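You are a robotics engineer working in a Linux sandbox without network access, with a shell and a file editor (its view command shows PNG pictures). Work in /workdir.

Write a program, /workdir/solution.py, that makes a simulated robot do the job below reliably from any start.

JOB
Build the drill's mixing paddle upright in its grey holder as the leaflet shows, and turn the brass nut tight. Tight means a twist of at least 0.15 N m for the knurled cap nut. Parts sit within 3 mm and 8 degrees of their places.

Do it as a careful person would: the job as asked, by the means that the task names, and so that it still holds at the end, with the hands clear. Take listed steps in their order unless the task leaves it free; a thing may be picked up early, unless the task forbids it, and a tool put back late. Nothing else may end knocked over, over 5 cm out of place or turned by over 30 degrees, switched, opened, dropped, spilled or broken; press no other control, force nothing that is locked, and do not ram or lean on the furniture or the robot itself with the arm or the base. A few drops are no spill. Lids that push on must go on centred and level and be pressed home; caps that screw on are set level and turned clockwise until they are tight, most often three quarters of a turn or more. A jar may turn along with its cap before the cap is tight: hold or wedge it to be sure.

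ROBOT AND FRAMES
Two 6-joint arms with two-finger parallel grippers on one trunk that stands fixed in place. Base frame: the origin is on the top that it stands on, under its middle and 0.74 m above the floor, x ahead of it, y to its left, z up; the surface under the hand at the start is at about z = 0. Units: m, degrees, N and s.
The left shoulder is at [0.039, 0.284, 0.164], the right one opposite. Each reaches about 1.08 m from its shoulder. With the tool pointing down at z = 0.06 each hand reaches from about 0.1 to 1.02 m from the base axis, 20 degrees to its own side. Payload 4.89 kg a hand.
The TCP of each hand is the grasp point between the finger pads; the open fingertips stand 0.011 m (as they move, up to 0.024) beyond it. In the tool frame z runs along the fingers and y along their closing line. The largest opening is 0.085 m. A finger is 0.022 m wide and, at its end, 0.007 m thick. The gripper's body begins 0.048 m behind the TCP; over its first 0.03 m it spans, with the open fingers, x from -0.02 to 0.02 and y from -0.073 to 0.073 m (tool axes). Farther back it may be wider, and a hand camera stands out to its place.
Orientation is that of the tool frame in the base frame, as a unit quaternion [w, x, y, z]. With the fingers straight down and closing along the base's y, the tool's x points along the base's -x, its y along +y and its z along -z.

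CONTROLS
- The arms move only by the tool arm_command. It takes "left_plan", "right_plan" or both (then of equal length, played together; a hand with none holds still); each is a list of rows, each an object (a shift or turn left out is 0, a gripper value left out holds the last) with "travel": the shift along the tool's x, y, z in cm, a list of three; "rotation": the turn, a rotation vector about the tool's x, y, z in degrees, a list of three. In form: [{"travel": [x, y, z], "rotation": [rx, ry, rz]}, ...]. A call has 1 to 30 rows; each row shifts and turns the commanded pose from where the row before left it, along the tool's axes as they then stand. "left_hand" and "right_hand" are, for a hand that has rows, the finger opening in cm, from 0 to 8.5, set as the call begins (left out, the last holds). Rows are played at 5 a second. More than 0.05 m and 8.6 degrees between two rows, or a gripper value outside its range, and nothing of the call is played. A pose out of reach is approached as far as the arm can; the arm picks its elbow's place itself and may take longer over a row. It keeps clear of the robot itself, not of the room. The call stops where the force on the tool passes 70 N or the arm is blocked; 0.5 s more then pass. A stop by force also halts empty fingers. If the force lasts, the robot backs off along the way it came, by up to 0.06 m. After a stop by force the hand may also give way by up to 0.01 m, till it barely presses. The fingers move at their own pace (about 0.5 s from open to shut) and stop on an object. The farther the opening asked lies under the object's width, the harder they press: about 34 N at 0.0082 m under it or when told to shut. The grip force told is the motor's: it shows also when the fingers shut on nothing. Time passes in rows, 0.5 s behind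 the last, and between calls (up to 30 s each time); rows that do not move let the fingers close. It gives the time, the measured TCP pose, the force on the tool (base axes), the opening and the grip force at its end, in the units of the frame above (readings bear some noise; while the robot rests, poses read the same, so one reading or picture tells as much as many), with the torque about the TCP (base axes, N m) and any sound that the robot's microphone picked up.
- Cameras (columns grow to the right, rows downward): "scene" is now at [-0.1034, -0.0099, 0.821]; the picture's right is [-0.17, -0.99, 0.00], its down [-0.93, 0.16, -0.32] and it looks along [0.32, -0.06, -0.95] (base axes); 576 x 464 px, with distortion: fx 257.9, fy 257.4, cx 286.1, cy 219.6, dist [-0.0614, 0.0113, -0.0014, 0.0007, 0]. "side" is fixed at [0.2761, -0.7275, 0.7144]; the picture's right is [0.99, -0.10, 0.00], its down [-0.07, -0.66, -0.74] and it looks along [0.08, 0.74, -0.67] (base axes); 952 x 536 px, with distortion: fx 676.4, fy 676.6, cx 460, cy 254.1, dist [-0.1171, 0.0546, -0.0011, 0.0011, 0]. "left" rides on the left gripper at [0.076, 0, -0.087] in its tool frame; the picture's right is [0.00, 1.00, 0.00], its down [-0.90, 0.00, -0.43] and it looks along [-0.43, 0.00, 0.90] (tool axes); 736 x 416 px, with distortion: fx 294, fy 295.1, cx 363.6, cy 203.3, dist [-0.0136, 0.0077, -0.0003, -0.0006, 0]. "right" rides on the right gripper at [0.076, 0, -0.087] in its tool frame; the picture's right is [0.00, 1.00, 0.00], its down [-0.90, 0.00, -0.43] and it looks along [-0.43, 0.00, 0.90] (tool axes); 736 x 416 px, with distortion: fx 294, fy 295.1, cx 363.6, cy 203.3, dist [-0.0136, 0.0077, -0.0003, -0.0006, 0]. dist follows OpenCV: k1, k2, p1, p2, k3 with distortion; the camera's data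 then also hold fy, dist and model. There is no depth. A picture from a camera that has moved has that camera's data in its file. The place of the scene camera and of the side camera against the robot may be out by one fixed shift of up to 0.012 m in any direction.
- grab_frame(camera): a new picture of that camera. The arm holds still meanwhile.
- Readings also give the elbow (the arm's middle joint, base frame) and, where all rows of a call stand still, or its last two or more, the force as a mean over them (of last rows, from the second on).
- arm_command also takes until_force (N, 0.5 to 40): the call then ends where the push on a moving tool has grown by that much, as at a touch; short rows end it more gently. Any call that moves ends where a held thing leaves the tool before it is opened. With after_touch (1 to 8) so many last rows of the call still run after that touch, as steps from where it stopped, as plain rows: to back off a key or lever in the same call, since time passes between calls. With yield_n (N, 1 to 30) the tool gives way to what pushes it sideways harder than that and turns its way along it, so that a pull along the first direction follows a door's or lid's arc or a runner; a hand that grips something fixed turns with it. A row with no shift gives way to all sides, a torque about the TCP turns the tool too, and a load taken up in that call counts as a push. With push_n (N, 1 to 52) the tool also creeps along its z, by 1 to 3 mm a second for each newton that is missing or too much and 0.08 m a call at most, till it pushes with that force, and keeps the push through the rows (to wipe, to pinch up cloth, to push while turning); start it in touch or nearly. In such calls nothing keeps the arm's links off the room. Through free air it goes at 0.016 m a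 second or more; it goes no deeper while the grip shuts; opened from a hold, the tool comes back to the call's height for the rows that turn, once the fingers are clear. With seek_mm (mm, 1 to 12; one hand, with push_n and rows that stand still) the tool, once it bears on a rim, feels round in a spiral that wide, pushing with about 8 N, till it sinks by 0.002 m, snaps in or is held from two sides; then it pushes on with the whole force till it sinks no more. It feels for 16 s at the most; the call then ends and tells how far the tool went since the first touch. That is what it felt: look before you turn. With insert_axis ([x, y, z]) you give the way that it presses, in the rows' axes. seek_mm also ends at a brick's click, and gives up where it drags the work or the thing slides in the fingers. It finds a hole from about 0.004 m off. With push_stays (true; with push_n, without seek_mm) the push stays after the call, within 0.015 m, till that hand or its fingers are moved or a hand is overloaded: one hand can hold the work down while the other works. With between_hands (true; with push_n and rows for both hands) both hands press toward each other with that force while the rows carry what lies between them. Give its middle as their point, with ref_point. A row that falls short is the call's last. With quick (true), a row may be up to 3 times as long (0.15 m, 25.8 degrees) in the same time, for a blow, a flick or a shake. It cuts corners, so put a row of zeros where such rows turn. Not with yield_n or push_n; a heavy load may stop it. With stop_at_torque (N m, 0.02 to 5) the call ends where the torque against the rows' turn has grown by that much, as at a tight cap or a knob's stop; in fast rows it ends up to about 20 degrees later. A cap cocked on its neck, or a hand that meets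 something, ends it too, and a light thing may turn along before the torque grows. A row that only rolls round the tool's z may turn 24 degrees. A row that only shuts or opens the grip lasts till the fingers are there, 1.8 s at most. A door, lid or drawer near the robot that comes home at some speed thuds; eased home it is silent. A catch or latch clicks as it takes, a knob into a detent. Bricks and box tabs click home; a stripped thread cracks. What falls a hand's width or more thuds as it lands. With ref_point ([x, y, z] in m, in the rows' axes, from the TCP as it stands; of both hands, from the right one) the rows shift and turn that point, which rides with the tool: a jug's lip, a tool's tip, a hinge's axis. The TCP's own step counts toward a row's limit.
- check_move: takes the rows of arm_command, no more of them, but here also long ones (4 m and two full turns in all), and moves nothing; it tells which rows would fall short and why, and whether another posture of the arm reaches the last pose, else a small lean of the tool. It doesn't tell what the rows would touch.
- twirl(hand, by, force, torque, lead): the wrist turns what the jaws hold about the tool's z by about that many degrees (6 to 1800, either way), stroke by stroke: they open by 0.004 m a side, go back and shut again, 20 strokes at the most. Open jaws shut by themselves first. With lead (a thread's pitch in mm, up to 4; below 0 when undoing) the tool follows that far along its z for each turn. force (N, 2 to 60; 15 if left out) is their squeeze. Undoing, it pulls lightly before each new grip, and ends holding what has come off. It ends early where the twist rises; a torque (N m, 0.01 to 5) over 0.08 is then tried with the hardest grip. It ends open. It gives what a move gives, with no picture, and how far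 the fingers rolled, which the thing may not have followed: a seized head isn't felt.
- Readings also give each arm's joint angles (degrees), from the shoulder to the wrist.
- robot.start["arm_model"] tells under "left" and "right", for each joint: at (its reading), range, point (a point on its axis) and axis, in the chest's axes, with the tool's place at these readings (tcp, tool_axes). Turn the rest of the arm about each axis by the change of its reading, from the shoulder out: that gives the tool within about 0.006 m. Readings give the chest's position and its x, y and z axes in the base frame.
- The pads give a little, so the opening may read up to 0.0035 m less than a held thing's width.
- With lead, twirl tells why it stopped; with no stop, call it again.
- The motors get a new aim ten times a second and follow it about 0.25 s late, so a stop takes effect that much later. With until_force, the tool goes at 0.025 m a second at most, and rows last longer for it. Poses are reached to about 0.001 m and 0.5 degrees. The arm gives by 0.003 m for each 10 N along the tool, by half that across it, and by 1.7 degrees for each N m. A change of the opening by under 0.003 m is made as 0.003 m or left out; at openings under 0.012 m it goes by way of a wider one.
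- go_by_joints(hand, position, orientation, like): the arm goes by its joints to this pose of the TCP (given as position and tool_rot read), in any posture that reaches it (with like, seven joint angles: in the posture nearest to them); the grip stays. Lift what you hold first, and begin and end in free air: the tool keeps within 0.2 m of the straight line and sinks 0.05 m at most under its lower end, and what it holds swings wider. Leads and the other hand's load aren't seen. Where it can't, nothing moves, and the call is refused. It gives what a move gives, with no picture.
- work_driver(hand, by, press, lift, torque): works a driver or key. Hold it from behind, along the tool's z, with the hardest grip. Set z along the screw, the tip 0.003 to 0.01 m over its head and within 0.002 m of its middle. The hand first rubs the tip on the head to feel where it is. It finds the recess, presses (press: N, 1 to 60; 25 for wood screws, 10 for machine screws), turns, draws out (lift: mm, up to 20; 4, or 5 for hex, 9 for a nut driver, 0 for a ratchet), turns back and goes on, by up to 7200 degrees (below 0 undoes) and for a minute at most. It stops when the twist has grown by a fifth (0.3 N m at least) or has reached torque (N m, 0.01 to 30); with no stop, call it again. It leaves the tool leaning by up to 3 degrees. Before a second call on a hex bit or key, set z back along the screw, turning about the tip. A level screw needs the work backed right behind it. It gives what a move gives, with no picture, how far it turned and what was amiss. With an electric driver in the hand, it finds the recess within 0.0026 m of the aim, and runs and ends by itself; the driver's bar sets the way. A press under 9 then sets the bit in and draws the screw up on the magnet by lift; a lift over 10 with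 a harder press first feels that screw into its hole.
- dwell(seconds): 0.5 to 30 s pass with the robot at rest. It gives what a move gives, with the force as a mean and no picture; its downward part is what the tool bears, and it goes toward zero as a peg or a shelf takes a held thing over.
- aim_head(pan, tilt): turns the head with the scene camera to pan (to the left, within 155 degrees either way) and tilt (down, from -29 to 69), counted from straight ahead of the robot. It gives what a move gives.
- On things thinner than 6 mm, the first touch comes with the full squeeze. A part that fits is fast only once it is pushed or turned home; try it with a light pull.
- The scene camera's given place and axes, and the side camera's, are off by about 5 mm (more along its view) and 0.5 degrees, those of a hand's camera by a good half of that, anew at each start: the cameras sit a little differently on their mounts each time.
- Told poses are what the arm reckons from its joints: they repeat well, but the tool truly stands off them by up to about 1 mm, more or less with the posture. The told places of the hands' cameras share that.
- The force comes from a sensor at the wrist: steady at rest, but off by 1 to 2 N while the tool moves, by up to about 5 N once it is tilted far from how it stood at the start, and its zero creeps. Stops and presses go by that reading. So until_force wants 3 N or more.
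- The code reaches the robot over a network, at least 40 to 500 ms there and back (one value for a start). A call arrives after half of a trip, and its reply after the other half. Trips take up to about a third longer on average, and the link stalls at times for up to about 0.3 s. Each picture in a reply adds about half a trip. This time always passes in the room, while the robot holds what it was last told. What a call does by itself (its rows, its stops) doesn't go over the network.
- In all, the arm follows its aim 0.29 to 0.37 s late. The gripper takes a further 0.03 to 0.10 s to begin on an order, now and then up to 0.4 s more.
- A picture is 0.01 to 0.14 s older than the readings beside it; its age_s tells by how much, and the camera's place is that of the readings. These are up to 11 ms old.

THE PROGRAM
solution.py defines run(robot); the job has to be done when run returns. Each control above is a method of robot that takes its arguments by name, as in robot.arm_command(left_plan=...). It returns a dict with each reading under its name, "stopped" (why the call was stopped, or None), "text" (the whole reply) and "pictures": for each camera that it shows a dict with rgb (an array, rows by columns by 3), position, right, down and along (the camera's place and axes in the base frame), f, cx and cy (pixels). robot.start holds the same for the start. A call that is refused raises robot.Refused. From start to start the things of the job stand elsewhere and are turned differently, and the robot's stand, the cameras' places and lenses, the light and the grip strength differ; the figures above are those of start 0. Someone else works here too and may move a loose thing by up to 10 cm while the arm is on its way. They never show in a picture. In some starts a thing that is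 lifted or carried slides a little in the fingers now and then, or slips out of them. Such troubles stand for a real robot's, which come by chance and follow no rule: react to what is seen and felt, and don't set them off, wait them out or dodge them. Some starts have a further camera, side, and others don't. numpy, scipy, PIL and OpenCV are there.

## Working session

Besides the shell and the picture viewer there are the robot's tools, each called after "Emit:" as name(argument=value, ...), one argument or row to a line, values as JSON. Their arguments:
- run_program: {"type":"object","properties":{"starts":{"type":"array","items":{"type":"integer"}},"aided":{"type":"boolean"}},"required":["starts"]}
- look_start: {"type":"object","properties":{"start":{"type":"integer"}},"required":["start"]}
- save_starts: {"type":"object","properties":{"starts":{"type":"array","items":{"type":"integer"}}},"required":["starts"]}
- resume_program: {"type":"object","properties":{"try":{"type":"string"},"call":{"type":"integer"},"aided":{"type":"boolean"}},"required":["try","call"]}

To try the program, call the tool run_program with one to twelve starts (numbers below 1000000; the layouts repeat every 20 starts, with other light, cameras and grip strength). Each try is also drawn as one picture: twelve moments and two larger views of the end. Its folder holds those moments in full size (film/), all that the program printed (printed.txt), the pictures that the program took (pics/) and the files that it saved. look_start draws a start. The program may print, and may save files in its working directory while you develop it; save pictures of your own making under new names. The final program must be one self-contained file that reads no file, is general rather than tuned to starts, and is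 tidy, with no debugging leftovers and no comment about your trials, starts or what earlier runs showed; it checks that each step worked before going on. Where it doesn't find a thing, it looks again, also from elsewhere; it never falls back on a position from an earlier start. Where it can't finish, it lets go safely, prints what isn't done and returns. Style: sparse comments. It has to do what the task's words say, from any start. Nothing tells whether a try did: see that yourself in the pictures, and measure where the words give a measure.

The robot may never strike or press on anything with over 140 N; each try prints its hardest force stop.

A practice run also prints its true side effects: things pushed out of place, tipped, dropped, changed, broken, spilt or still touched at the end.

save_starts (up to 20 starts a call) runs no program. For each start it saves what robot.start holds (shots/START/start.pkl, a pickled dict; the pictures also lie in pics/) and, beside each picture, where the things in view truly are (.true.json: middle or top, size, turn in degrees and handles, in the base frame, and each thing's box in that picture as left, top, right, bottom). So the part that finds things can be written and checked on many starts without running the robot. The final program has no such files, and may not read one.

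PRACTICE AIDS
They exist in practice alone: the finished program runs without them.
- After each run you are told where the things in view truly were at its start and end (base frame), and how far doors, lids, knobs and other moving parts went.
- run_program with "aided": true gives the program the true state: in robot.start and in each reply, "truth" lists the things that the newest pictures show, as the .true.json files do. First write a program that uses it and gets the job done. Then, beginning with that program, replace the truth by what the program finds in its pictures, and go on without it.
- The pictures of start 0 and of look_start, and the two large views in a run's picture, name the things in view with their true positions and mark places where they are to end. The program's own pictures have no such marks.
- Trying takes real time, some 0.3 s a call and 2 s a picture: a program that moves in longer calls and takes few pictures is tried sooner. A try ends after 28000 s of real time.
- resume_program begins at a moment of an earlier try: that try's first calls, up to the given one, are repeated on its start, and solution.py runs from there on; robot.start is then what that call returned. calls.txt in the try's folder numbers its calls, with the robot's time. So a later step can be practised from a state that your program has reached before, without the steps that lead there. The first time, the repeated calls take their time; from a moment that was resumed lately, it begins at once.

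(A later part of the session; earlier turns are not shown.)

```bash
cd /workdir && cat src/c_*.py src/d_*.py
```

```text
# ---------------------------------------------------------------- fitting shapes to pictures

def sample(image, pixels):
    """Bilinear look-up at an array of pixels; zero outside the picture."""
    flat = pixels.reshape(-1, 2).astype(np.float32)
    padded = np.resize(flat, (len(flat) // 1024 + 1, 1024, 2))
    values = cv2.remap(image, padded, None, cv2.INTER_LINEAR).reshape(-1, *image.shape[2:])
    return values[:len(flat)].reshape(*pixels.shape[:-1], *image.shape[2:])


class View:
    """One picture of the hand camera. The mount is the camera's offset from its told place."""

    def __init__(self, picture, tool, opening, mount):
        self.told = np.eye(4)
        self.told[:3] = np.array([picture[key] for key in ('right', 'down', 'along', 'position')]).T
        self.focal = np.array([picture['f'], picture.get('fy', picture['f'])])
        self.centre = np.array([picture['cx'], picture['cy']])
        self.distortion = picture.get('dist', [0] * 5)
        self.tool, self.mount = tool, mount
        self.rgb = cv2.GaussianBlur(np.asarray(picture['rgb'], np.float32), (0, 0), 0.7)
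        self.slopes = [cv2.Sobel(self.rgb, cv2.CV_32F, *order, scale=1 / 8) for order in ((1, 0), (0, 1))]
        self.level = cv2.GaussianBlur(self.rgb.mean(2), (0, 0), 3) + 20
        logs = np.log(self.rgb + 8)
        self.tint = np.dstack([logs[..., 0] - logs[..., 1], logs[..., 2] - logs[..., 1], logs.mean(2)])
        hand = [apply(tool, box(*ranges) * MM) for ranges in hand_boxes(opening)[:8]]
        self.hand, self.clear = [box_planes(corners) for corners in hand], 1 - self.cover(hand)

    @property
    def camera(self):
        return self.told @ self.mount

    def project(self, points):
        local = apply(inv(self.camera), points)
        depth = np.maximum(local[..., 2], 0.01)
        x, y = np.clip(local[..., 0] / depth, -3, 3), np.clip(local[..., 1] / depth, -3, 3)
        k1, k2, p1, p2, k3 = self.distortion
        r = x * x + y * y
        radial = 1 + r * (k1 + r * (k2 + r * k3))
        return self.centre + self.focal * np.stack([x * radial + 2 * p1 * x * y + p2 * (r + 2 * x * x),
                                                    y * radial + p1 * (r + 2 * y * y) + 2 * p2 * x * y], -1)

    def inside(self, pixels, border=3):
        return ((pixels > border) & (pixels < np.array(self.rgb.shape[1::-1]) - 1 - border)).all(-1)

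    def cover(self, bodies):
        mask = np.zeros(self.rgb.shape[:2], np.float32)
        for corners in bodies:
            cv2.fillConvexPoly(mask, cv2.convexHull(self.project(corners).round().astype(np.int32)), 1)
        return mask

    def outline(self, shape, frame, screens=()):
        """Visible edge points of a placed shape: places, pixels and the edges' normals in the picture."""
        eye = self.camera[:3, 3]
        points, tangents = shape.edges(apply(inv(frame), eye))
        points, tangents = apply(frame, points), tangents @ frame[:3, :3].T
        pixels = self.project(points)
        along = self.project(points + tangents * MM) - pixels
        length = norm(along, axis=1)
        scale = self.focal[0] * MM / norm(points - eye, axis=1)
        keep = self.inside(pixels) & (length > 0.15 * scale)
        keep[keep] = ~Solids([*self.hand, *screens]).hide(points[keep], eye)
        return points[keep], pixels[keep], (along[keep] / length[keep, None])[:, ::-1] * (1, -1)

    def contrast(self, pixels, normals):
        across = sum(sample(self.slopes[k], pixels) * normals[..., k, None] for k in range(2))
        lengthwise = sum(sample(self.slopes[k], pixels) * normals[..., 1 - k, None] * (1 - 2 * k) for k in range(2))
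        return np.maximum(norm(across, axis=-1) - 0.7 * norm(lengthwise, axis=-1), 0)

    def nearest_edges(self, pixels, normals, reach):
        """For each point the offset along its normal to the best edge, and that edge's weight."""
        offsets = np.arange(-reach - 0.5, reach + 0.51, 0.5)
        profile = self.contrast(pixels[:, None] + offsets[:, None] * normals[:, None], normals[:, None])
        profile /= sample(self.level, pixels)[:, None]
        before, here, after = profile[:, :-2], profile[:, 1:-1], profile[:, 2:]
        weight = np.where((here >= before) & (here > after), here ** 2 / (here ** 2 + EDGE_LEVEL ** 2), 0)
        best = (weight * np.exp(-(offsets[1:-1] / reach) ** 2)).argmax(1)
        before, here, after, weight = (a[np.arange(len(best)), best] for a in (before, here, after, weight))
        return offsets[best + 1] + 0.25 * (before - after) / np.minimum(before - 2 * here + after, -1e-9), weight


def box_planes(corners):
    sides = corners[[4, 2, 1]] - corners[0]
    sides /= norm(sides, axis=1)[:, None]
    return np.vstack([np.c_[sides, -sides @ corners[7]], np.c_[-sides, sides @ corners[0]]])


EDGE_LEVEL = 0.04
ON_TABLE = (20, 20, 0.02, 0.02, 0.02, 10)
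LOOSE = (10, 10, 10, 15, 15, 15)


class Fit:
    """A shape whose pose is being fitted; slack gives the mm and degrees it may move about the pivot's axes."""

    def __init__(self, shape, frame, slack, pivot=None, screens=()):
        self.shape, self.screens = shape, screens
        self.pivot = frame if pivot is None else pivot
        self.local = inv(self.pivot) @ frame
        self.slack = np.array(slack) * np.repeat([MM, np.pi / 180], 3)
        self.change = np.zeros(6)
        self.support = 0.0

    @property
    def frame(self):
        return self.pivot @ pose(self.change[:3], np.degrees(self.change[3:])) @ self.local


def refine(fits, views, reaches=(4, 3, 2, 2, 1.5, 1.5), mount=None):
    """Pulls the shapes' edges onto those in the views; a mount that is given is fitted along, in place."""
    for reach in reaches:
        unknown = 6 * len(fits) + 6
        slopes, gaps, weights = [np.zeros((0, unknown))], [[]], [[]]
        for k, fit in enumerate(fits):
            agree = []
            for view in views:
                points, pixels, normals = view.outline(fit.shape, fit.frame, fit.screens)
                if not len(points):
                    continue
                gap, weight = view.nearest_edges(pixels, normals, reach)
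                seen = apply(inv(view.camera), points)
                push = normals * view.focal / seen[:, 2:]
                push = np.c_[push, -(push * seen[:, :2]).sum(1) / seen[:, 2]]
                own = push @ (inv(view.camera) @ fit.pivot)[:3, :3]
                slope = np.zeros((len(points), unknown))
                slope[:, 6 * k:6 * k + 6] = np.c_[own, np.cross(apply(inv(fit.pivot), points) - fit.change[:3], own)]
                if mount is not None:
                    slope[:, -6:] = -np.c_[push, np.cross(seen, push)]
                slopes.append(slope), gaps.append(gap), weights.append(weight)
                agree.extend(weight * np.exp(-gap ** 2))
            fit.support = np.sum(agree) / (len(agree) + 10)
        slopes, gaps, weights = np.vstack(slopes), np.concatenate(gaps), np.concatenate(weights)
        offset = np.zeros(6) if mount is None else np.r_[mount[:3, 3], np.radians(turn_of(mount))]
        state = np.concatenate([fit.change for fit in fits] + [offset])
        stiffness = np.concatenate([fit.slack for fit in fits] + [[4 * MM] * 3 + [0.01] * 3]) ** -2.0
        step = np.zeros(unknown)
        for width in np.geomspace(reach, reach / 3.5, 4):
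            trusted = slopes.T * weights / (1 + ((gaps - slopes @ step) / width) ** 2) ** 2
            step = np.linalg.solve(trusted @ slopes + np.diag(stiffness), trusted @ gaps - stiffness * state)
        for k, fit in enumerate(fits):
            fit.change = fit.change + step[6 * k:6 * k + 6]
        if mount is not None:
            mount[:] = mount @ pose(step[-6:-3], np.degrees(step[-3:]))
    return fits[0]


# ---------------------------------------------------------------- finding things

CELL = 2 * MM
GROUND = np.stack(np.meshgrid(np.arange(-0.05, 0.52, CELL), np.arange(-0.5, 0.5, CELL), indexing='ij'), -1)
COARSE_TO_FINE = (8, 6, 4, 3, 2, 1.5, 1.5)
CONVINCING = 0.4


def ramp(values, zero, one):
    return np.clip((values - zero) / (one - zero), 0, 1).astype(np.float32)


def usual_tint(views, points):
    pixels = [view.project(points) for view in views]
    return np.median(np.vstack([sample(view.tint, at)[sample(view.clear, at) > 0.99]
                                for view, at in zip(views, pixels)]), 0)


def thin_things(view, morphology):
    disc = cv2.getStructuringElement(cv2.MORPH_ELLIPSE, (13, 13))
    return ramp(cv2.morphologyEx(view.tint[..., 2], morphology, disc), 0.06, 0.3)


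def likeness(part, view, white):
    """How well each pixel has the part's colour; white is the tint of the grey board."""
    red, blue, light = np.moveaxis(view.tint - white, 2, 0)
    if part is SHAFT:
        return np.maximum(thin_things(view, cv2.MORPH_TOPHAT), thin_things(view, cv2.MORPH_BLACKHAT))
    if part in (GUARD, NUT):
        return ramp(blue, -0.45, -0.6) * ramp(red, 0.5, 0.4)
    if part is PROPELLER:
        return ramp(red, 0.3, 0.45) * ramp(blue, -0.5, -0.3)
    if part is TURBINE:
        return ramp(blue - red, 0.15, 0.35)
    if part is LONG_SPACER:
        return ramp(np.hypot(red, blue), 0.4, 0.25) * ramp(light, -0.55, -0.9)
    return ramp(np.hypot(red, blue), 0.3, 0.2) * ramp(light, -1.2, -0.8)


def overhead(views, images, z, hidden=()):
    """The mean of the views' images on the level z, as a map over GROUND."""
    points = np.dstack([GROUND, np.full(GROUND.shape[:2], z)])
    total, count = 0, 0
    for view, image in zip(views, images):
        pixels, clear = view.project(points), view.clear * (1 - view.cover(hidden))
        total, count = total + sample(image * clear, pixels), count + sample(clear, pixels)
    return (total / (count + 0.5)).astype(np.float32)


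def blobs(image, inner, outer):
    band = outer & ~inner
    return cv2.filter2D(image, -1, inner / inner.sum() - band / band.sum(), borderType=cv2.BORDER_REPLICATE)


def round_blobs(image, radius):
    span = np.arange(-32, 33) * CELL
    distance = np.hypot(span, span[:, None])
    return blobs(image, distance < 0.9 * radius, distance < radius + 0.014)


def peaks(scores, count, apart):
    scores = scores.copy()
    for _ in range(count):
        cell = np.unravel_index(scores.argmax(), scores.shape)
        yield cell
        scores[norm(GROUND - GROUND[cell], axis=2) < apart] = -np.inf


def rectangles(image, inner, outer, yaws, count):
    """Poses at which a map is full in the inner rectangle and empty round it; both are (xs, ys) in mm."""
    half = int(norm(np.abs(outer).max(1)) * MM / CELL)
    span = np.arange(-half, half + 1) * CELL / MM
    cells = box(span, span, (0,)).reshape(len(span), -1, 3)
    scores = []
    for yaw in yaws:
        local = apply(spin(-yaw), cells)[..., :2]
        masks = [((local > np.min(sides, 1)) & (local < np.max(sides, 1))).all(2) for sides in (inner, outer)]
        scores.append(blobs(image, *masks))
    return [shift(*GROUND[cell]) @ spin(yaws[np.argmax([score[cell] for score in scores])])
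            for cell in peaks(np.max(scores, 0), count, 0.04)]


def sweep(shape, frames, views, heights=(0,)):
    """Slides each pose about by up to a centimetre; gives them back at their best places, the best first."""
    steps = np.arange(-10, 10.1, 1.5)
    shifts, scored = box(steps, steps, heights) * MM, []
    for frame in frames:
        hits, count = np.zeros(len(shifts)), 20
        for view in views:
            points, _, normals = view.outline(shape, frame)
            every = slice(None, None, len(points) // 60 + 1)
            pixels = view.project(points[every] + shifts[:, None])
            contrast = (view.contrast(pixels, normals[every]) / (sample(view.level, pixels) + 1)) ** 2
            hits, count = hits + (contrast / (contrast + EDGE_LEVEL ** 2)).sum(1), count + pixels.shape[1]
        scored.append((hits.max() / count, shift(*shifts[hits.argmax()]) @ frame))
    return [frame for _, frame in sorted(scored, key=lambda entry: -entry[0])]


def nearest(views, spot, count):
    """The views that show a place best."""
    return sorted(views, key=lambda view: -sample(view.clear, view.project(spot[None, :3, 3]))[0]
                  / norm((view.camera - spot)[:3, 3]))[:count]


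def best_fit(shape, frames, views, slack, reaches=COARSE_TO_FINE, **options):
    fits = [refine([Fit(shape, frame, slack, **options)], views, reaches) for frame in frames]
    return max(fits, key=lambda fit: fit.support)


def centred(tool, frame):
    """The part's pose as the closing pads leave it: its axis in the plane midway between them."""
    held = inv(tool) @ frame
    lean = np.cross(held[:3, 2], held[:3, 2] * (1, 0, 1))
    held[:3, :3] = pose(turn=np.degrees(lean))[:3, :3] @ held[:3, :3]
    held[1, 3] = 0
    return tool @ held


def laid(part, frame, z):
    """The nearest pose in which the part lies, or stands on its head, on the level z."""
    hinge = part.middle(frame) @ spin(np.degrees(np.arctan2(frame[1, 2], frame[0, 2])))
    droop = 2.4 * (part is SHAFT)
    frame = hinge @ pitch(droop - wrap(tilt_of(frame), 90)) @ inv(hinge) @ frame
    return shift(z=z - apply(frame, part.shape.points)[:, 2].min()) @ frame


def fit_held(part, frame, view):
    """Between the pads a part can slide, pitch and twist, but not move along their closing line."""
    pivot = frame @ spin(yaw_of(inv(frame) @ view.tool @ DOWN)) @ shift(z=part.height - part.bite / 2)
    twists, play = (range(-24, 25, 12), 15) if part in BLADED else ([0], 0.1)
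    twisted = [frame @ spin(twist) for twist in twists]
    slipped = [start @ shift(z=slip) for start in twisted for slip in np.arange(0, -part.bite, -0.004)]
    steady = best_fit(part.shape, twisted, [view], (0.5, 0.4, 0.5, 0.2, 0.7, play), (4, 3, 2, 1.5), pivot=pivot)
    slid = best_fit(part.shape, slipped, [view], (3, 0.4, 3, 0.2, 5, play), pivot=pivot)
    return steady if steady.support > 0.93 * slid.support else slid


class Scene:
    """Where everything was last seen."""

    def __init__(self, views, mount):
        self.where, self.built = {}, []
        self.table = usual_tint(views, filled((0, 330), (-450, 450), (0, 0), 10))
        low = self.off_colour(views, 0.004)
        frames = rectangles(low, ((-100, 100), (-140, 140)), ((-115, 115), (-155, 155)), range(0, 180, 3), 1)
        plate, holder = best_fit(PLATE, frames, views, ON_TABLE), self.search_holder(views)
        refine([plate, holder], views, COARSE_TO_FINE, mount)
        board = best_fit(BOARD, [plate.frame, plate.frame @ spin(180)], views, ON_TABLE, (3, 2, 1.5))
        low[norm(GROUND - board.frame[:2, 3], axis=2) < 0.15] = 0
        frames = rectangles(low, ((0, 30), (-210, 210)), ((-20, 30), (-260, 260)), range(-45, 46, 2), 1)
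        leaflet = best_fit(LEAFLET, frames, views, ON_TABLE)
        if board.support < 0.3 or leaflet.support < 0.2 or holder.support < 0.5:
            raise Failure('the board, the leaflet or the holder was not found')
        self.board, self.leaflet, self.holder = board.frame, leaflet.frame, holder.frame
        self.white = usual_tint(views, apply(self.board, filled((-90, 90), (-130, 130), (8, 8), 10)))
        self.where[SHAFT] = self.board @ IN_STAND
        for part in (GUARD, TURBINE, PROPELLER, NUT, LONG_SPACER, SHORT_SPACER):
            self.search(part, views)

    def off_colour(self, views, z):
        """A map of what differs from the table in colour, or is brighter; shadows do not count."""
        changes = [np.maximum(view.tint - self.table, (-9, -9, 0)) * (1, 1, 0.5) for view in views]
        return overhead(views, [ramp(norm(change, axis=2), 0.12, 0.22) for change in changes], z)

    def things(self, *but):
        fixed = [(LEAFLET, self.leaflet), (HOLDER, self.holder), (STAND, self.board)]
        return fixed + [(part.shape, frame) for part, frame in self.where.items() if part not in but]

    def furniture(self, *but):
        return [body for shape, frame in self.things(*but) for body in shape.solids.placed(frame)]

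    def bodies(self, *but):
        """Everything that the hand has to keep clear of above the table and the board."""
        return self.furniture(*but) + ROBOT.solids.bodies + PEGS.solids.placed(self.board)

    def floor(self):
        return [np.array([[0.0, 0, 1, 0]]), *PLATE.solids.placed(self.board)]

    def levels(self, frame, radius):
        """The heights of the table, board, holder or guard disc on a ring round the frame."""
        bodies = PLATE.solids.placed(self.board) + STAND.solids.placed(self.board) + HOLDER.solids.placed(self.holder)
        bodies += GUARD.shape.solids.placed(self.where[GUARD])[1:] if GUARD in self.built else []
        return np.unique(Solids(bodies).tops(frame[:3, 3] + ring(radius, 0, 12)))

    # the holder and what is built in it

    def stack(self):
        bodies = [hull / MM for part in self.built if part not in BLADED
                  for hull in part.shape.hulls(shift(z=part.seat))]
        return Shape([HOLDER.corners[0] / MM, *bodies], spacing=2.5) if bodies else HOLDER

    def search_holder(self, views):
        frames = rectangles(self.off_colour(views, 0.025), ((-50, 50), (-40, 40)), ((-70, 70), (-60, 60)),
                            range(0, 180, 5), 3)
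        if GUARD in self.built:
            frames = sweep(self.stack(), [frame @ spin(yaw) for frame in frames for yaw in range(0, 180, 10)], views)
        return best_fit(self.stack(), frames[:3], views, ON_TABLE)

    def move_holder(self, frame):
        for part in self.built:
            self.where[part] = frame @ inv(self.holder) @ self.where[part]
        self.holder = frame

    def track_holder(self, views, screens=()):
        blades = [body for part in self.built if part in BLADED for body in part.shape.solids.placed(self.where[part])]
        slack = (5, 5, 0.02, 0.02, 0.02, 0.2 if GUARD in self.built else 2)
        fit = best_fit(self.stack(), [self.holder], views, slack, screens=[*screens, *blades])
        if fit.support > 0.3:
            self.move_holder(fit.frame)
        return fit.support > 0.3

    def read_label(self, views):
        """Turns the holder's frame so that its lettered face is at -y; tells whether a long face was seen well."""
        sights = []
        for turn, view in product((0, 180), views):
            face = self.holder @ spin(turn) @ shift(y=-0.04, z=0.018)
            pixels = view.project(apply(face, box(range(-30, 31, 2), (0,), (-9, 0, 9)) * MM)).reshape(-1, 3, 2)
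            eye = apply(inv(face), view.camera[:3, 3])
            below, middle, above = sample(view.tint[..., 2], pixels).mean(0)
            lettered = middle - (below + above) / 2 > 0.09
            sights.append((-eye[1] / (eye @ eye) * sample(view.clear, pixels).min(), turn + 180 * (not lettered)))
        quality, turn = max(sights)
        if quality > 0.5:
            self.holder = self.holder @ spin(turn)
        return quality > 0.5

    def fit_built(self, part, frame, views):
        fit = best_fit(part.shape, [frame @ spin(twist) for twist in ((0, -10, 10) if part.period else (0,))], views,
                       (0.5, 0.5, 4, 0.3, 0.3, 10), (6, 4, 3, 2, 1.5), screens=self.bodies(part))
        return fit.frame if fit.support > 0.36 else None

    # loose parts

    def merit(self, part, fit, views):
        """Edge support, less where the shape does not have the part's colour."""
        covers = [view.cover(part.shape.hulls(fit.frame)) * view.clear for view in views]
        coloured = sum((cover * likeness(part, view, self.white)).sum() for cover, view in zip(covers, views))
        return fit.support * (1 if part is SHAFT else min(1, 2 * coloured / (sum(map(np.sum, covers)) + 1)))

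    def sockets(self):
        return self.board @ IN_STAND, self.holder @ shift(z=SHAFT.seat)

    def socketed(self, part, frame):
        return part is SHAFT and any(norm((frame - socket)[:3, 3]) < 6 * MM for socket in self.sockets())

    def rests(self, part, frame):
        """Whether the part would lie on something there, and be sunk in nothing."""
        gap = Solids(self.floor() + self.furniture(part)).distance(apply(frame, part.shape.points)).min()
        return self.socketed(part, frame) or abs(gap) < 4 * MM

    def slid(self, part, frame, views):
        return best_fit(part.shape, [frame], views, ON_TABLE, screens=self.furniture(part), pivot=part.middle(frame))

    def settled(self, part, frames, views):
        """A free fit, or a level one where the part can rest so and that explains the pictures about as well."""
        screens = self.furniture(part)
        if self.socketed(part, frames[0]):
            return best_fit(part.shape, frames, views, (0.5, 0.5, 0.1, 1, 1, 0.1), screens=screens)
        free = best_fit(part.shape, frames, views, LOOSE, (6, 4, 3, 2, 1.5, 1.5), screens=screens)
        if part not in BLADED and is_lying(free.frame):  # a lying rod rolls into line with the pads
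            free.local = spin(np.degrees(np.arctan2(-free.frame[2, 0], free.frame[2, 1])))
        fits, tilt = [(free.support, free)], tilt_of(free.frame)
        for z in self.levels(free.frame, 0.01) if tilt < (4 if part is SHAFT else 25) else ():
            starts = [upright(frame @ shift(z=part.height), z) for frame in (free.frame, frames[0])]
            fit = best_fit(part.shape, starts, views, ON_TABLE, (6, 4, 3, 2, 1.5), screens=screens)
            middle, hub, rim = (self.levels(fit.frame, r) for r in (2 * MM, part.hub / 2 - 2 * MM, part.radius))
            if middle.max() == z >= hub.max():
                fits.append((fit.support * (1.35 if middle.min() == rim.max() else 1.08), fit))
        for z in self.levels(part.middle(free.frame), 0.01) if tilt > 65 and part in (SHAFT, NUT, *SPACERS) else ():
            fit = self.slid(part, laid(part, free.frame, z), views)
            if self.rests(part, fit.frame):
                fits.append((fit.support * 1.15, fit))
        return max(fits, key=lambda entry: entry[0])[1]

    def track(self, part, views):
        """Looks for the part where it was; tells whether the last view still has it there."""
        frame = self.where[part]
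        fit = self.slid(part, frame, views) if tilt_of(frame) > 45 else self.settled(part, [frame], views)
        latest = refine([Fit(part.shape, fit.frame, ON_TABLE, screens=fit.screens)], views[-1:], (1.5,))
        found = self.merit(part, latest, views[-1:]) > (0.3 if part is SHAFT else CONVINCING)
        if found:
            self.where[part] = fit.frame
        return found

    def votes(self, part, views, heights, open_tops=()):
        """Maps of where the views agree on the part's colour, one for each height."""
        images = [likeness(part, view, self.white) for view in views]
        if part is SHORT_SPACER:
            images = [image * thin_things(view, cv2.MORPH_TOPHAT) for image, view in zip(images, views)]
        hidden = [hull for shape, frame in self.things(part) if shape not in open_tops for hull in shape.hulls(frame)]
        return np.array([overhead(views, images, z, hidden + ROBOT.corners) for z in heights])

    def upright_guesses(self, part, views):
        if part is SHAFT:
            yield from ([socket] for socket in self.sockets())
        heights = (0.06, 0.1, 0.14, 0.18) if part is SHAFT else (0.02,)
        scores = round_blobs(self.votes(part, views, heights).mean(0), 0.006 if part is SHAFT else part.radius)
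        for cell in peaks(scores, 6, 0.02):
            spot, twists = shift(*GROUND[cell]), range(0, part.period or 1, 10)
            if scores[cell] > 0.03:
                frames = [spot @ shift(z=z) @ spin(twist) for z, twist in product(self.levels(spot, 0.01), twists)]
                yield sweep(part.shape, frames, nearest(views, spot, 6))[:2]

    def lying_shaft_guesses(self, views):
        low = self.votes(SHAFT, views, (0.01, 0.02, 0.03), {HOLDER}).mean(0)
        for spot in rectangles(low, ((-100, 100), (-6, 6)), ((-100, 100), (-20, 20)), range(0, 180, 2), 3):
            frames = [spot @ shift(along, 0, 0.012 + abs(rise) / 500) @ spin(end) @ pitch(90 + rise) @ spin(90)
                      @ shift(z=-SHAFT.height / 2)
                      for end, along, rise in product((0, 180), (-0.04, -0.02, 0, 0.02, 0.04), range(-18, 19, 3))]
            yield sweep(SHAFT.shape, frames, nearest(views, spot, 3), (-7, 0, 7))[:8]

    def fallen_guesses(self, part, views):
        heights, foot = np.arange(0.01, 0.101, 0.01), shift(z=-part.height / 2)
        open_tops = {HOLDER, GUARD.shape} - {{NUT: GUARD.shape, LONG_SPACER: HOLDER}.get(part)}
        scores = np.array([round_blobs(votes, part.radius) for votes in self.votes(part, views, heights, open_tops)])
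        for cell in peaks(scores.max(0), 3, 0.02):
            spot = shift(*GROUND[cell], heights[scores[(..., *cell)].argmax()])
            frames = [spot @ spin(yaw) @ pitch(tilt) @ foot @ spin(twist - yaw * np.sign(90 - tilt))
                      for tilt in np.linspace(0, 180, 9) for twist in range(0, part.period or 1, 20)
                      for yaw in np.linspace(0, 360, int(1 + 17 * np.sin(np.radians(tilt))), endpoint=False)]
            for flipped in (False, True):
                half = [frame for frame in frames if (tilt_of(frame) > 100) == flipped]
                yield sweep(part.shape, half, nearest(views, spot, 3), (-7, 0, 7))[:6]

    def search(self, part, views, fallen=False):
        """Looks for the part everywhere, standing and perhaps fallen over; tells whether it was found."""
        guesses, best = self.upright_guesses(part, views), (CONVINCING, None)
        if fallen:
            lying = self.lying_shaft_guesses(views) if part is SHAFT else self.fallen_guesses(part, views)
            guesses = chain(guesses, lying)
        for frames in guesses:
            fit = self.settled(part, frames, views)
            if self.rests(part, fit.frame):
                merit = self.merit(part, fit, views) * (0.8 if tilt_of(fit.frame) > 120 else 1)
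                best = max(best, (merit, fit), key=lambda entry: entry[0])
            if best[0] > 0.55:
                break
        if best[1]:
            self.where[part] = best[1].frame
        return best[1] is not None

    def free_spots(self, part):
        """Level places for the part away from the holder, those with the most room first."""
        spots = filled((130, 280), (-200, 260), (20, 20), 25)
        room = np.minimum(Solids(self.bodies()).distance(spots), norm(spots - self.holder[:3, 3], axis=1) - 0.1)
        for k in np.argsort(-room):
            levels = self.levels(shift(*spots[k]), part.radius + 5 * MM)
            if len(levels) == 1 and room[k] > part.radius:
                yield shift(*spots[k, :2], levels[0])
```

```bash
cd /workdir && cat src/e_*.py; cat src/t_dev.py; cat ev.py
```

```text
# ---------------------------------------------------------------- planning

SURVEY = [(0.2, -0.08, 0.34, -80), (0.17, -0.17, 0.3, 0), (0.17, 0.17, 0.33, 0), (0.2, 0.17, 0.28, 90),
          (0.24, 0.1, 0.33, 180), (0.24, -0.12, 0.28, 180)]
SECOND_SURVEY = [(0.3, -0.25, 0.3, 150), (0.3, -0.25, 0.3, 30), (0.32, 0, 0.3, 0), (0.3, 0.22, 0.3, 0),
                 (0.28, 0.26, 0.3, 100), (0.3, 0.05, 0.3, 170)]
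CROSSING = shift(0.26, 0, TRAVEL_Z) @ spin(MID_HEADING) @ DOWN
OPEN, SPARE = 0.085, 0.016
STEEP = 35


def cheapest(options, surcharge):
    """Yields (cost, option) pairs' options by total cost; surcharges are worked out late, and None rules one out."""
    heap = [(cost, k, False, option) for k, (cost, option) in enumerate(options)]
    heapq.heapify(heap)
    while heap:
        cost, k, complete, option = heapq.heappop(heap)
        if complete:
            yield option
        elif (extra := surcharge(option)) is not None:
            heapq.heappush(heap, (cost + extra, k, True, option))


def crowding(tools, hand, solids):
    """A cost for passing close to things with the hand or the arm; None where they would touch."""
    gap = 0.012
    for tool in tools:
        links = right_arm_links(tool)
        if links is None:
            return None
        gap = min(gap, solids.distance(apply(tool, hand)).min(), (solids.distance(links[0]) - links[1]).min())
        if gap < 1.5 * MM:
            return None
    return 0.25 * ((0.012 - gap) / MM) ** 2


def heading_cost(tool, now):
    heading = yaw_of(tool @ DOWN)
    return 0.04 * abs(wrap(heading - MID_HEADING)) + 0.02 * abs(wrap(heading - yaw_of(now @ DOWN)))


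def raised(tool):
    return at_height(tool, max(tool[2, 3], TRAVEL_Z))


def plumb(tool):
    return upright(tool @ DOWN, tool[2, 3]) @ DOWN


def grips(part, frame):
    """Tool poses in the part's frame, with costs: the fingers close across the hub and may lean about that line."""
    ends = [np.eye(4)] + [shift(z=part.height) @ DOWN] * (part in SPACERS)
    headings = range(30, 360, 60) if part is SHAFT else range(0, 360, 10)
    leans, depths = range(-48, 49, 8), [(0, part.bite, 8), (14, 0.7 * part.bite, 8), (10, part.bite + 6 * MM, 0)]
    if is_lying(frame):
        leans, depths = range(-88, 89, 8), [(0, part.bite, 5), (8, 0.7 * part.bite, 5), (20, part.bite, 2)]
    if is_lying(frame) and part is SHAFT:
        depths = [(abs(bite - 60) / 3 - 3 * reach, bite * MM, reach)
                  for bite, reach in product(range(50, 141, 10), (3, 6))]
    for end, heading, lean, (cost, bite, reach) in product(ends, headings, leans, depths):
        level = part.height - bite + (reach * np.cos(np.radians(lean)) + 11 * abs(np.sin(np.radians(lean)))) * MM
        grip = spin(heading) @ shift(z=level) @ pitch(lean) @ DOWN @ shift(z=reach * MM - FINGERTIP)
        slant = slant_of(frame @ end @ grip)
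        if slant < 52 and (reach or lean):
            camera_below = lean < -48
            yield cost + 0.5 * abs(lean) + 0.3 * slant + 30 * camera_below, (end, grip)


def rough_grips(part, frame):
    """A small fallen part can be taken any way round, which is good enough to bring it into the open."""
    if part in (SHORT_SPACER, NUT) and tilt_of(frame) > 45:
        middle = inv(frame) @ part.middle(frame)
        for heading, lean in product(range(0, 360, 15), range(-32, 33, 8)):
            reach = (6 - 11 * abs(np.sin(np.radians(lean)))) * MM
            yield 120 + abs(lean), (np.eye(4), middle @ spin(heading) @ pitch(lean) @ DOWN @ shift(z=reach - FINGERTIP))


def stances(part, grip):
    """Poses on a level, with costs, from which a part so held settles upright or, failing that, on its side."""
    lean, limit = slant_of(grip), np.degrees(np.arctan2(part.hub, part.height)) - 5
    hinge = np.cross(UP, grip[:3, 2])
    for tilt in [*np.arange(0, np.clip(lean - STEEP, 1, limit), 4), 90]:
        frame = pose(turn=tilt * hinge / (norm(hinge) + 1e-9))
        frame[2, 3] = -apply(frame, part.shape.points)[:, 2].min()
        cost = 0.3 * tilt + 60 * is_lying(frame) + max(0, lean - tilt - 44)
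        yield from ((cost, spin(turn) @ frame) for turn in range(0, 360, 15))


def approach(tool):
    """From afar, near and just clear to the grip; the last leg is plumb, to clear pegs and sockets."""
    clear = shift(z=0.045 if tool[2, 3] > 0.12 else 0.018) @ tool
    near = clear @ shift(z=-0.04)
    return [raised(near), near, clear, tool]


# ---------------------------------------------------------------- the job

class Job:
    def __init__(self, robot):
        self.robot, self.arm = robot, Arm(robot, 'right')
        self.mount, self.scene = np.eye(4), None
        self.held = self.in_hand = self.taken_from = None
        self.blocked, self.tight = [], False

    def run(self):
        self.park_left_arm()
        self.survey()
        self.make_room()
        for part in PARTS:
            self.build_in(part)
        self.tighten()
        self.square_up()

    # looking

    def look(self):
        picture = self.robot.grab_frame(camera='right')['pictures']['right']
        return View(picture, self.arm.tool, self.arm.read('opening'), self.mount)

    def route(self, *goals):
        """A way over everything to the goals, if the arm can follow one."""
        start, end = raised(self.arm.aim), raised(goals[0])
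        first, last = ([plumb(tool)] if slant_of(tool) > STEEP else [] for tool in (start, end))
        for detour in ([], [CROSSING]):
            way = [start, *first, *detour, *last, end, *goals]
            if self.arm.reaches(*way):
                return way
        return None

    def travel(self, goal):
        if not (way := self.route(goal)):
            raise Failure('the arm finds no way')
        self.arm.go(*way)

    def tour(self, stops):
        for x, y, z, heading in stops:
            if way := self.route(shift(x, y, z) @ spin(heading) @ DOWN):
                self.arm.go(*way, opening=OPEN)
                yield self.look()

    def look_at(self, point, distance, headings):
        """A view of a point from the side that the first reachable heading gives."""
        hand, solids = hand_points(OPEN), Solids(self.scene.bodies())
        for heading in headings:
            tool = shift(*point[:2], 0.275) @ spin(heading) @ DOWN @ shift(x=distance)
            if crowding([tool], hand, solids) == 0 and (way := self.route(tool)):
                self.arm.go(*way, opening=OPEN)
                return self.look()
        raise Failure('no place to look from')

    def look_at_stack(self, turn=0):
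        heading = yaw_of(self.arm.aim @ DOWN) + turn
        return self.look_at(self.scene.holder[:3, 3], 0.05, heading + np.array([0, 40, -40, 90, -90, 140, -140, 180]))

    def park_left_arm(self):
        left = Arm(self.robot, 'left')
        arc = [shift(*LEFT_BASE[:2]) @ spin(-swing) @ shift(0.36, -0.134, CEILING) @ DOWN
               for swing in np.linspace(left.read('joint angles')[0], -140, 16)]
        left.go(at_height(left.aim, CEILING), *arc, arc[-1] @ shift(x=-0.26))

    def survey(self):
        self.arm.go(at_height(self.arm.aim, CEILING))
        views = list(self.tour(SURVEY))
        try:
            self.scene = Scene(views, self.mount)
        except Failure:
            views += self.tour(SECOND_SURVEY)
            self.scene = Scene(views, self.mount)
        self.read_label(views)

    def read_label(self, views):
        for turn in (90, -90):
            if self.scene.read_label(views):
                return
            headings = yaw_of(self.scene.holder) + turn + np.array([0, 25, -25, 180])
            views = [self.look_at(self.scene.holder[:3, 3], 0.1, headings)]
        self.scene.read_label(views)

    def find_holder(self):
        views = list(self.tour(SURVEY))
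        if self.scene.track_holder(views):
            return
        fit = self.scene.search_holder(views)
        if fit.support < 0.35:
            raise Failure('the holder was not found again')
        turn = 180 * (abs(yaw_of(inv(self.scene.holder) @ fit.frame)) > 90)
        self.scene.move_holder(fit.frame @ spin(turn))

    def find(self, part):
        self.scene.where.pop(part, None)
        for stops in (SURVEY, SECOND_SURVEY):
            if self.scene.search(part, list(self.tour(stops)), fallen=True):
                return
        raise Failure(f'the {part.name} was not found')

    def steady(self, part, views, tolerance):
        """Adds a look to the views of the part and updates its place; tells whether it has stayed put."""
        before = self.scene.where[part]
        views[:] = *views[-2:], self.look()
        if self.scene.track(part, views):
            return not differ(before, self.scene.where[part], tolerance, 10)
        del views[:-1], self.scene.where[part]
        self.scene.search(part, views)
        return False

    # picking up and putting down

    def free_grips(self, part, frame, bodies):
        """The grips that keep clear of the bodies, the handiest first."""
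        hand, others = hand_points(part.hub + SPARE), Solids(bodies)
        fingers = np.vstack([points[points[:, 2] > -0.015] for points in (hand, hand_points(part.hub))])
        close = Solids(self.scene.floor() + part.shape.solids.placed(frame)[1:])

        def surcharge(option):
            way = approach(frame @ option[0] @ option[1])
            if not all(differ(way[-1], tool, 0.008, 25) for tool in self.blocked):
                return None
            if min(close.distance(apply(way[-1], points)).min() for points in (fingers, hand)) < 1 * MM:
                return None
            return crowding([*way[:0:-1], *between(way[1], way[0], 0.07, 90)], hand, others)

        return cheapest([(cost + heading_cost(frame @ end @ grip, self.arm.aim), (end, grip))
                         for cost, (end, grip) in chain(grips(part, frame), rough_grips(part, frame))], surcharge)

    def plan_pick(self, part):
        frame = self.scene.where[part]
        for end, grip in islice(self.free_grips(part, frame, self.scene.bodies(part)), 25):
            if way := self.route(*approach(frame @ end @ grip)):
                self.scene.where[part] = frame @ end
                return grip, way[:-3]
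        del self.scene.where[part]
        raise Failure(f'the {part.name} cannot be reached')

    def reach_for(self, part):
        """Brings the open fingers round the part, looking twice on the way; gives the grip."""
        views = []
        for _ in range(8):
            if part not in self.scene.where:
                views = []
                self.find(part)
            grip, way = self.plan_pick(part)
            self.arm.go(*way, opening=part.hub + SPARE)
            if not self.steady(part, views, 12 * MM):
                continue
            self.arm.go(*approach(self.scene.where[part] @ grip)[:2])
            if not self.steady(part, views, 3 * MM):
                continue
            _, near, clear, tool = approach(self.scene.where[part] @ grip)
            if self.arm.move(clear, tool, step=0.005, until_force=6):
                return grip
            self.blocked.append(tool)
            self.arm.go(clear, near, step=0.02)
        raise Failure(f'the fingers did not get round the {part.name}')

    def pick(self, part):
        grip = self.reach_for(part)
        frame = self.scene.where[part]
        way = approach(frame @ grip)
        self.arm.fingers(0)
        if not (self.arm.laden if slant_of(grip) > 50 else self.arm.holds(part)):
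            self.arm.fingers(part.hub + SPARE)
            self.arm.go(*way[-2::-1], step=0.02)
            raise Failure(f'the fingers missed the {part.name}')
        self.held, self.in_hand = part, inv(self.arm.tool) @ centred(self.arm.tool, frame)
        self.taken_from = self.scene.where.pop(part), way
        self.arm.go(way[2], step=0.008)
        self.arm.go(way[1], way[0])

    def plan_delivery(self, targets, lift, but=()):
        """The handiest of the (cost, pose) targets to which the held part can be lowered from lift above."""
        hand, solids = hand_points(self.held.hub + SPARE), Solids(self.scene.floor() + self.scene.bodies(*but))

        def tools(frame):
            return [shift(z=z) @ frame @ inv(self.in_hand) for z in (lift, lift / 2, 0.005)]

        options = [(cost + heading_cost(frame @ inv(self.in_hand), self.arm.aim), frame) for cost, frame in targets]
        for frame in islice(cheapest(options, lambda frame: crowding(tools(frame), hand, solids)), 25):
            if self.route(*tools(frame)):
                return frame
        raise Failure(f'there is no way to deliver the {self.held.name}')

    def let_go(self):
        self.arm.fingers(self.held.hub + SPARE - 2 * MM)
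        self.held = None
        self.arm.go(shift(z=0.02) @ self.arm.aim, step=0.01)
        self.arm.go(raised(self.arm.aim))

    def put_down(self):
        """Stands the held part on a free spot, or else puts it back the way it was taken."""
        part, scene = self.held, self.scene
        frame, way = self.taken_from
        spots = () if part is SHAFT else enumerate(islice(scene.free_spots(part), 20))
        targets = [(0.5 * rank + cost, spot @ stance)
                   for (rank, spot), (cost, stance) in product(spots, stances(part, inv(self.in_hand)))]
        with suppress(Failure):
            frame = self.plan_delivery(targets, 0.1)
            tool = frame @ inv(self.in_hand)
            way = [raised(tool), shift(z=-0.005) @ tool]
            frame = frame if is_lying(frame) else upright(frame, scene.levels(frame, 0).max())
        self.travel(way[0])
        self.arm.move(*way[1:], step=0.004, until_force=4)
        scene.where[part] = frame
        self.let_go()

    def free_hand(self):
        if self.held and self.arm.laden:
            self.arm.go(raised(self.arm.aim), step=0.015)
            self.put_down()
        self.held = None
        self.arm.go(raised(self.arm.aim), step=0.02)

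    def make_room(self):
        """Moves aside the parts that the growing paddle would put out of the hand's reach."""
        scene, paddle = self.scene, []
        for count, part in enumerate(PARTS, 1):
            bodies = scene.bodies(*PARTS[:count]) + paddle
            if part in scene.where and not any(self.free_grips(part, scene.where[part], bodies)):
                with suppress(Failure):
                    self.pick(part)
                self.free_hand()
            paddle += part.shape.solids.placed(scene.holder @ shift(z=part.seat))

    # building

    def build_in(self, part):
        for tries_left in range(6, -1, -1):
            try:
                self.pick(part)
                return self.thread(part)
            except Failure as failure:
                if not tries_left:
                    raise
                print(f'{part.name}: {failure}; trying again')
                self.free_hand()
                if part not in self.scene.where and self.seated(part):
                    return

    def check_grip(self, part, view):
        fit = fit_held(part, self.arm.tool @ self.in_hand, view)
        if not self.arm.laden or fit.support < 0.28:
            raise Failure('it is not in the fingers as it was taken')
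        self.in_hand = inv(self.arm.tool) @ fit.frame

    def aim_at_stack(self, part, above):
        """Checks the grip and the holder's place from beside it, where the held part does not hide it."""
        scene, arm = self.scene, self.arm
        load = np.vstack([hand_points(part.hub), apply(self.in_hand, part.shape.points)])
        ahead = spin(yaw_of(above @ DOWN))
        asides = [shift(*apply(ahead, np.array([0.07, side, 0]))) @ above for side in (-0.07, 0.07)]
        for aside in sorted(asides, key=lambda aside: norm(aside[:2, 3] - arm.aim[:2, 3])):
            if crowding([aside], load, Solids(scene.bodies())) == 0 and (way := self.route(aside)):
                arm.go(*way)
                view = self.look()
                self.check_grip(part, view)
                if not scene.track_holder([view], part.shape.solids.placed(arm.tool @ self.in_hand)):
                    self.put_down()
                    self.find_holder()
                    raise Failure('the holder was not where it had been')
                return

    def thread(self, part):
        scene, arm = self.scene, self.arm
        hover = (HOLDER_TOP if part is SHAFT else SHAFT_TOP) + 0.025

        def best_turn():
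            target = scene.holder @ shift(z=self.lowest(part))
            targets = [(0, target @ spin(turn)) for turn in range(0, 360, part.period or 15)]
            return inv(target) @ self.plan_delivery(targets, hover - target[2, 3], but=[SHAFT])

        def tool_for(turn, z):
            return scene.holder @ turn @ shift(z=z) @ inv(self.in_hand)

        if slant_of(self.in_hand) < STEEP:
            self.aim_at_stack(part, raised(tool_for(best_turn(), hover)))
        elif part is not SHAFT:
            raise Failure('it has to be stood up and taken from above')
        turn = best_turn()
        self.travel(tool_for(turn, hover))
        for twist in (0, 0, 6, -6, 12, -12, 22, -22) if part.period else (0, 0, 0):
            self.check_grip(part, self.look())
            arm.settle(tool_for(turn @ spin(twist), hover - 0.01))
            if self.lower_nut() if part is NUT else self.lower(part):
                self.let_go()
                if not self.seated(part):
                    raise Failure('it is not on its seat')
                return
            arm.go(shift(z=hover - self.foot()) @ arm.aim, step=0.01)
        raise Failure('it does not go on')

    def foot(self):
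        return (self.arm.tool @ self.in_hand)[2, 3]

    def lowest(self, part):
        """How far down the hand can take the part before the stud meets the palm; it slides the rest."""
        if part is SHAFT:
            return part.seat
        grip_point = apply(inv(self.in_hand), UP * (FINGERTIP - 8 * MM))[2]
        return max(part.seat, SHAFT_TOP - PALM - 12 * MM - grip_point)

    def touch_down(self, z):
        self.arm.move(shift(z=z - self.foot()) @ self.arm.aim, step=0.004, until_force=4)
        if not self.arm.laden:
            raise Failure('it left the fingers')

    def feel_round(self):
        aim = self.arm.aim
        self.arm.move(aim, aim, push_n=10, seek_mm=4, insert_axis=(-aim[2, :3]).tolist())

    def lower(self, part):
        """Lowers the held part by touch, feeling round where it catches; tells whether it is well engaged."""
        lowest = self.lowest(part)
        for seeks_left in (2, 1, 0):
            self.touch_down(lowest - 0.003 * (lowest == part.seat))
            if self.foot() < lowest + 0.005 or not seeks_left:
                return self.foot() < (HOLDER_TOP - 0.015 if part is SHAFT else SHAFT_TOP - 0.022)
            self.feel_round()

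    def lower_nut(self):
        """The nut has caught the thread if a light pull brings the paddle's weight along."""
        alone = self.arm.weigh()
        for seeks_left in (1, 0):
            self.touch_down(NUT.seat - 0.003)
            self.arm.go(shift(z=0.005) @ self.arm.aim, step=0.003)
            caught = self.arm.weigh() > alone + 1.2
            self.touch_down(NUT.seat - 0.003)
            if caught or not seeks_left:
                return caught
            self.feel_round()

    def seated(self, part):
        """Looks at the part's seat. The nut may still be loose on its stud; blades may sit on the wrong flats."""
        scene, height = self.scene, part.seat + 5 * MM * (part is NUT)
        for turn in (0, 90):
            views = [self.look_at_stack(turn)]
            for twist in range(0, part.period or 1, 60):
                found = scene.fit_built(part, scene.holder @ spin(twist) @ shift(z=height), views)
                if found is not None and abs(found[2, 3] - height) < 3 * MM:
                    yaw = yaw_of(inv(scene.holder) @ found)
                    scene.where[part] = scene.holder @ spin(yaw) @ shift(z=height)
                    if part is PROPELLER and abs(wrap(yaw, part.period)) > 30:
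                        return False
                    scene.built.append(part)
                    scene.track_holder(views)
                    return True
        return False

    def grip_nut(self):
        """Brings the open fingers plumb round the nut on its stud."""
        grip = shift(z=NUT.height - NUT.bite + 3 * MM) @ DOWN @ shift(z=-FINGERTIP)
        for heading in (MID_HEADING, MID_HEADING - 50, MID_HEADING + 50):
            tool = shift(*self.scene.where[NUT][:3, 3]) @ spin(heading) @ grip
            if way := self.route(shift(z=0.03) @ tool, tool):
                self.arm.go(*way[:-1], opening=NUT.hub + SPARE)
                self.arm.settle(shift(z=0.02) @ tool)
                if self.arm.move(tool, step=0.004, until_force=5):
                    return
        raise Failure('the fingers did not get round the nut')

    def tighten(self):
        self.grip_nut()
        for _ in range(8):
            if 'rose to the torque' in self.arm.twirl(by=720, force=15, torque=0.25, lead=0.8):
                break
        else:
            raise Failure('the nut did not get tight')
        self.arm.go(raised(self.arm.aim), step=0.02)
        self.scene.where[NUT] = at_height(self.scene.where[NUT], NUT.seat)
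        self.tight = True

    def inspect(self):
        """Checks the top parts' heights; gives the blades' turn against the holder."""
        views, twists = [self.look_at_stack(), self.look_at_stack(80)], []
        self.scene.track_holder(views)
        for part in (NUT, PROPELLER, TURBINE):
            found = self.scene.fit_built(part, self.scene.where[part], views)
            if found is None or abs(found[2, 3] - part.seat) > 3 * MM:
                raise Failure(f'the {part.name} is not seen on its seat')
            twists.append(wrap(yaw_of(inv(self.scene.holder) @ found), 60))
        return np.mean(twists[1:])

    def square_up(self):
        """Tightening turns the paddle to the end of its play in the socket; this eases it back to the middle."""
        for _ in range(3):
            twist = self.inspect()
            if abs(twist) < 3.5:
                return
            self.grip_nut()
            self.arm.fingers(NUT.hub - 4 * MM)
            self.arm.move(self.arm.aim @ spin(twist), turn=1, stop_at_torque=0.06)
            self.arm.fingers(NUT.hub + SPARE)
            self.arm.go(raised(self.arm.aim), step=0.02)


def run(robot):
    job = Job(robot)
    try:
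        job.run()
        print('The paddle is built and its nut is tight.')
    except (Failure, robot.Refused) as failure:
        left = [part.name for part in PARTS if not job.scene or part not in job.scene.built]
        print(f'Stopped: {failure}. Not done:', ', '.join(left + ['tightening the nut'] * (not job.tight)))
        with suppress(Failure, robot.Refused):
            job.free_hand()


# ---- dev harness
import pickle, builtins, time, traceback
np.set_printoptions(suppress=True, precision=1, linewidth=220)
LOG = open('log.txt', 'w'); TRUTH = {}; LOOKS = []; JOB = []
TRUE = {'shaft': 'paddle shaft', 'splash guard': 'splash guard', 'long spacer': 'long spacer', 'turbine': 'six-blade turbine', 'short spacer': 'short spacer', 'propeller': 'three-blade propeller', 'cap nut': 'knurled cap nut'}
def log(*a): builtins.print(*a, file=LOG, flush=True)
def print(*a): log('PRINT', *a); builtins.print(*a)
def fr(f): return '%s tilt %.1f yaw %.1f' % (f[:3, 3] * 1000, tilt_of(f), yaw_of(f))
def tr(part):
    t = TRUTH.get(TRUE[part.name])
    return 'true c %s yaw %s tilt %s' % (np.array(t['centre']) * 1000, t['yaw'], t['tilt']) if t else ''
def pf(part, f): return 'c %s yaw %.1f tilt %.1f' % (apply(f, UP * part.height / 2) * 1000, yaw_of(f), tilt_of(f))
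class Spy:
    def __init__(s, robot): s.r = robot; s.start = robot.start; s.Refused = robot.Refused; s.n = 0
    def __getattr__(s, name):
        def call(**kw):
            s.n += 1; r = getattr(s.r, name)(**kw)
            for t in r.get('truth') or []: TRUTH[t['name']] = t
            extra = [l for l in r['text'].split('\n') if not l.startswith(('t:', 'left', 'right', 'chest', 'head', 'truth'))]
            if name == 'check_move':
                if 'every row is in reach' not in r['text']: log('   #%d check' % s.n, r['text'][:260].replace('\n', ' '))
            elif name == 'grab_frame':
                a = JOB[0].arm; LOOKS.append(dict(tag=traceback.extract_stack()[-3].name, truth=r.get('truth'), tool=a.tool, opening=a.read('opening'), mount=JOB[0].mount.copy(), call=s.n)); pickle.dump(LOOKS, open('log.pkl', 'wb'))
                log('   #%d look %d' % (s.n, len(LOOKS) - 1))
            else:
                w, x, y, z = r['right_tool_rot']; f = pose(r['right_position'], Rotation.from_quat([x, y, z, w]).as_rotvec(degrees=True))
                log('   #%d t%.0f' % (s.n, r['t']), name if name != 'arm_command' else '', {k: v for k, v in kw.items() if 'plan' not in k and k != 'insert_axis'} or '', fr(f @ DOWN), 'F', r['right_wrist_force'], 'M', r['right_moment'], 'op', r['right_opening'], ' '.join(extra)[:200])
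            return r
        return call
def spy(cls, name, after):
    old = getattr(cls, name)
    def new(s, *a, **k):
        try: out = old(s, *a, **k)
        except Failure as e: log(name, 'FAILED', e); raise
        log(name, after(s, out, *a, **k)); return out
    setattr(cls, name, new)
spy(Scene, 'track', lambda s, o, p, v: '%s %s %s | %s' % (p.name, o, pf(p, s.where[p]), tr(p)))
spy(Scene, 'search', lambda s, o, p, v, fallen=False: '%s %s %s %s | %s' % (p.name, 'fallen' * fallen, o, pf(p, s.where[p]) if p in s.where else '', tr(p)))
spy(Scene, 'track_holder', lambda s, o, *a: '%s %s | %s' % (o, fr(s.holder), TRUTH.get('paddle holder', {}).get('centre')))
spy(Scene, 'fit_built', lambda s, o, p, f, v: '%s %s | %s' % (p.name, o is not None and pf(p, o), tr(p)))
spy(Job, 'check_grip', lambda s, o, p, v: '%s | %s' % (pf(p, s.arm.tool @ s.in_hand), tr(p)))
spy(Job, 'plan_pick', lambda s, o, p: '== %s lean %.0f z %.1f' % (p.name, tilt_of(o[0] @ DOWN), o[0][2, 3] * 1000))
spy(Job, 'inspect', lambda s, o: '%.1f | %s' % (o, [(k, t['yaw']) for k, t in TRUTH.items() if k in ('paddle holder', 'paddle shaft', 'six-blade turbine', 'three-blade propeller', 'knurled cap nut')]))
spy(Arm, 'weigh', lambda s, o: '%.2f' % o)
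_fit_held = fit_held
def fit_held(part, frame, view):
    f = _fit_held(part, frame, view); d = inv(frame) @ f.frame
    log('  held support %.2f %s shift %s turn %s' % (f.support, 'slid' if f.slack[0] > 0.002 else 'steady', ((apply(f.frame, UP * part.height) - apply(frame, UP * part.height)) @ view.tool[:3, :3]) * 1000, turn_of(d))); return f
_init = Job.__init__
def init(s, robot): _init(s, robot); JOB.append(s)
Job.__init__ = init
_run = run
def run(robot):
    try: _run(Spy(robot))
    except Exception: log(traceback.format_exc()); print(traceback.format_exc()[-300:])
import sys,glob,re
for d in sorted(glob.glob('runs/%s_start*'%sys.argv[1]),key=lambda d:int(d.split('start')[1])):
    L=open(d+'/log.txt').read().split('\n'); out=[]; part=None; t0=None; op=None; last=''
    for l in L:
        if l.startswith('plan_pick =='): part=l.split('== ')[1].split(' lean')[0]
        m=re.match(r'   #(\d+) t(\d+) .*?\[(.*?)\] tilt.* op ([\d.]+)',l)
        if m:
            t=int(m[2]); o=float(m[4])
            if "'right_hand': 0}" in l: t0=t; op=o; p0=m[3]
            elif 'right_hand' in l or 'twirl' in l: t0=None
            elif t0 is not None and (abs(o-op)>0.0015 or 'left the tool' in l): out.append('GRIP %s #%s +%ds op %.1f->%.1f from [%s] at [%s] %s'%(part,m[1],t-t0,op*1e3,o*1e3,p0,m[3],'thud'*('thud' in l))); op=o
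            if 'seek_mm' in l: out.append('seek %s #%s'%(part,m[1]))
        m=re.match(r'  held support (\S+) (\w+) shift \[(.*?)\] turn \[(.*?)\]',l)
        if m:
            s=[abs(float(x)) for x in m[3].split()]; r=[abs(float(x)) for x in m[4].split()]
            if max(s)>3 or max(r)>5 or float(m[1])<0.4: out.append('slid %s %s [%s] [%s]'%(part,m[1],m[3],m[4]))
        if 'leant on' in l or 'passed its limit' in l or l.startswith(('weigh','DROP','search')) and not (l.startswith('search') and part is None): out.append(l[:150] if l[0]!=' ' else 'HIT '+l[:90])
        if l.startswith('PRINT') and 'is tight' not in l: out.append(l[6:120])
        if re.match(r'track [a-z ]+ False',l): out.append(l[:6]+part+' lost')
    print(d.split('_')[1]+':','\n    '.join(out))
```

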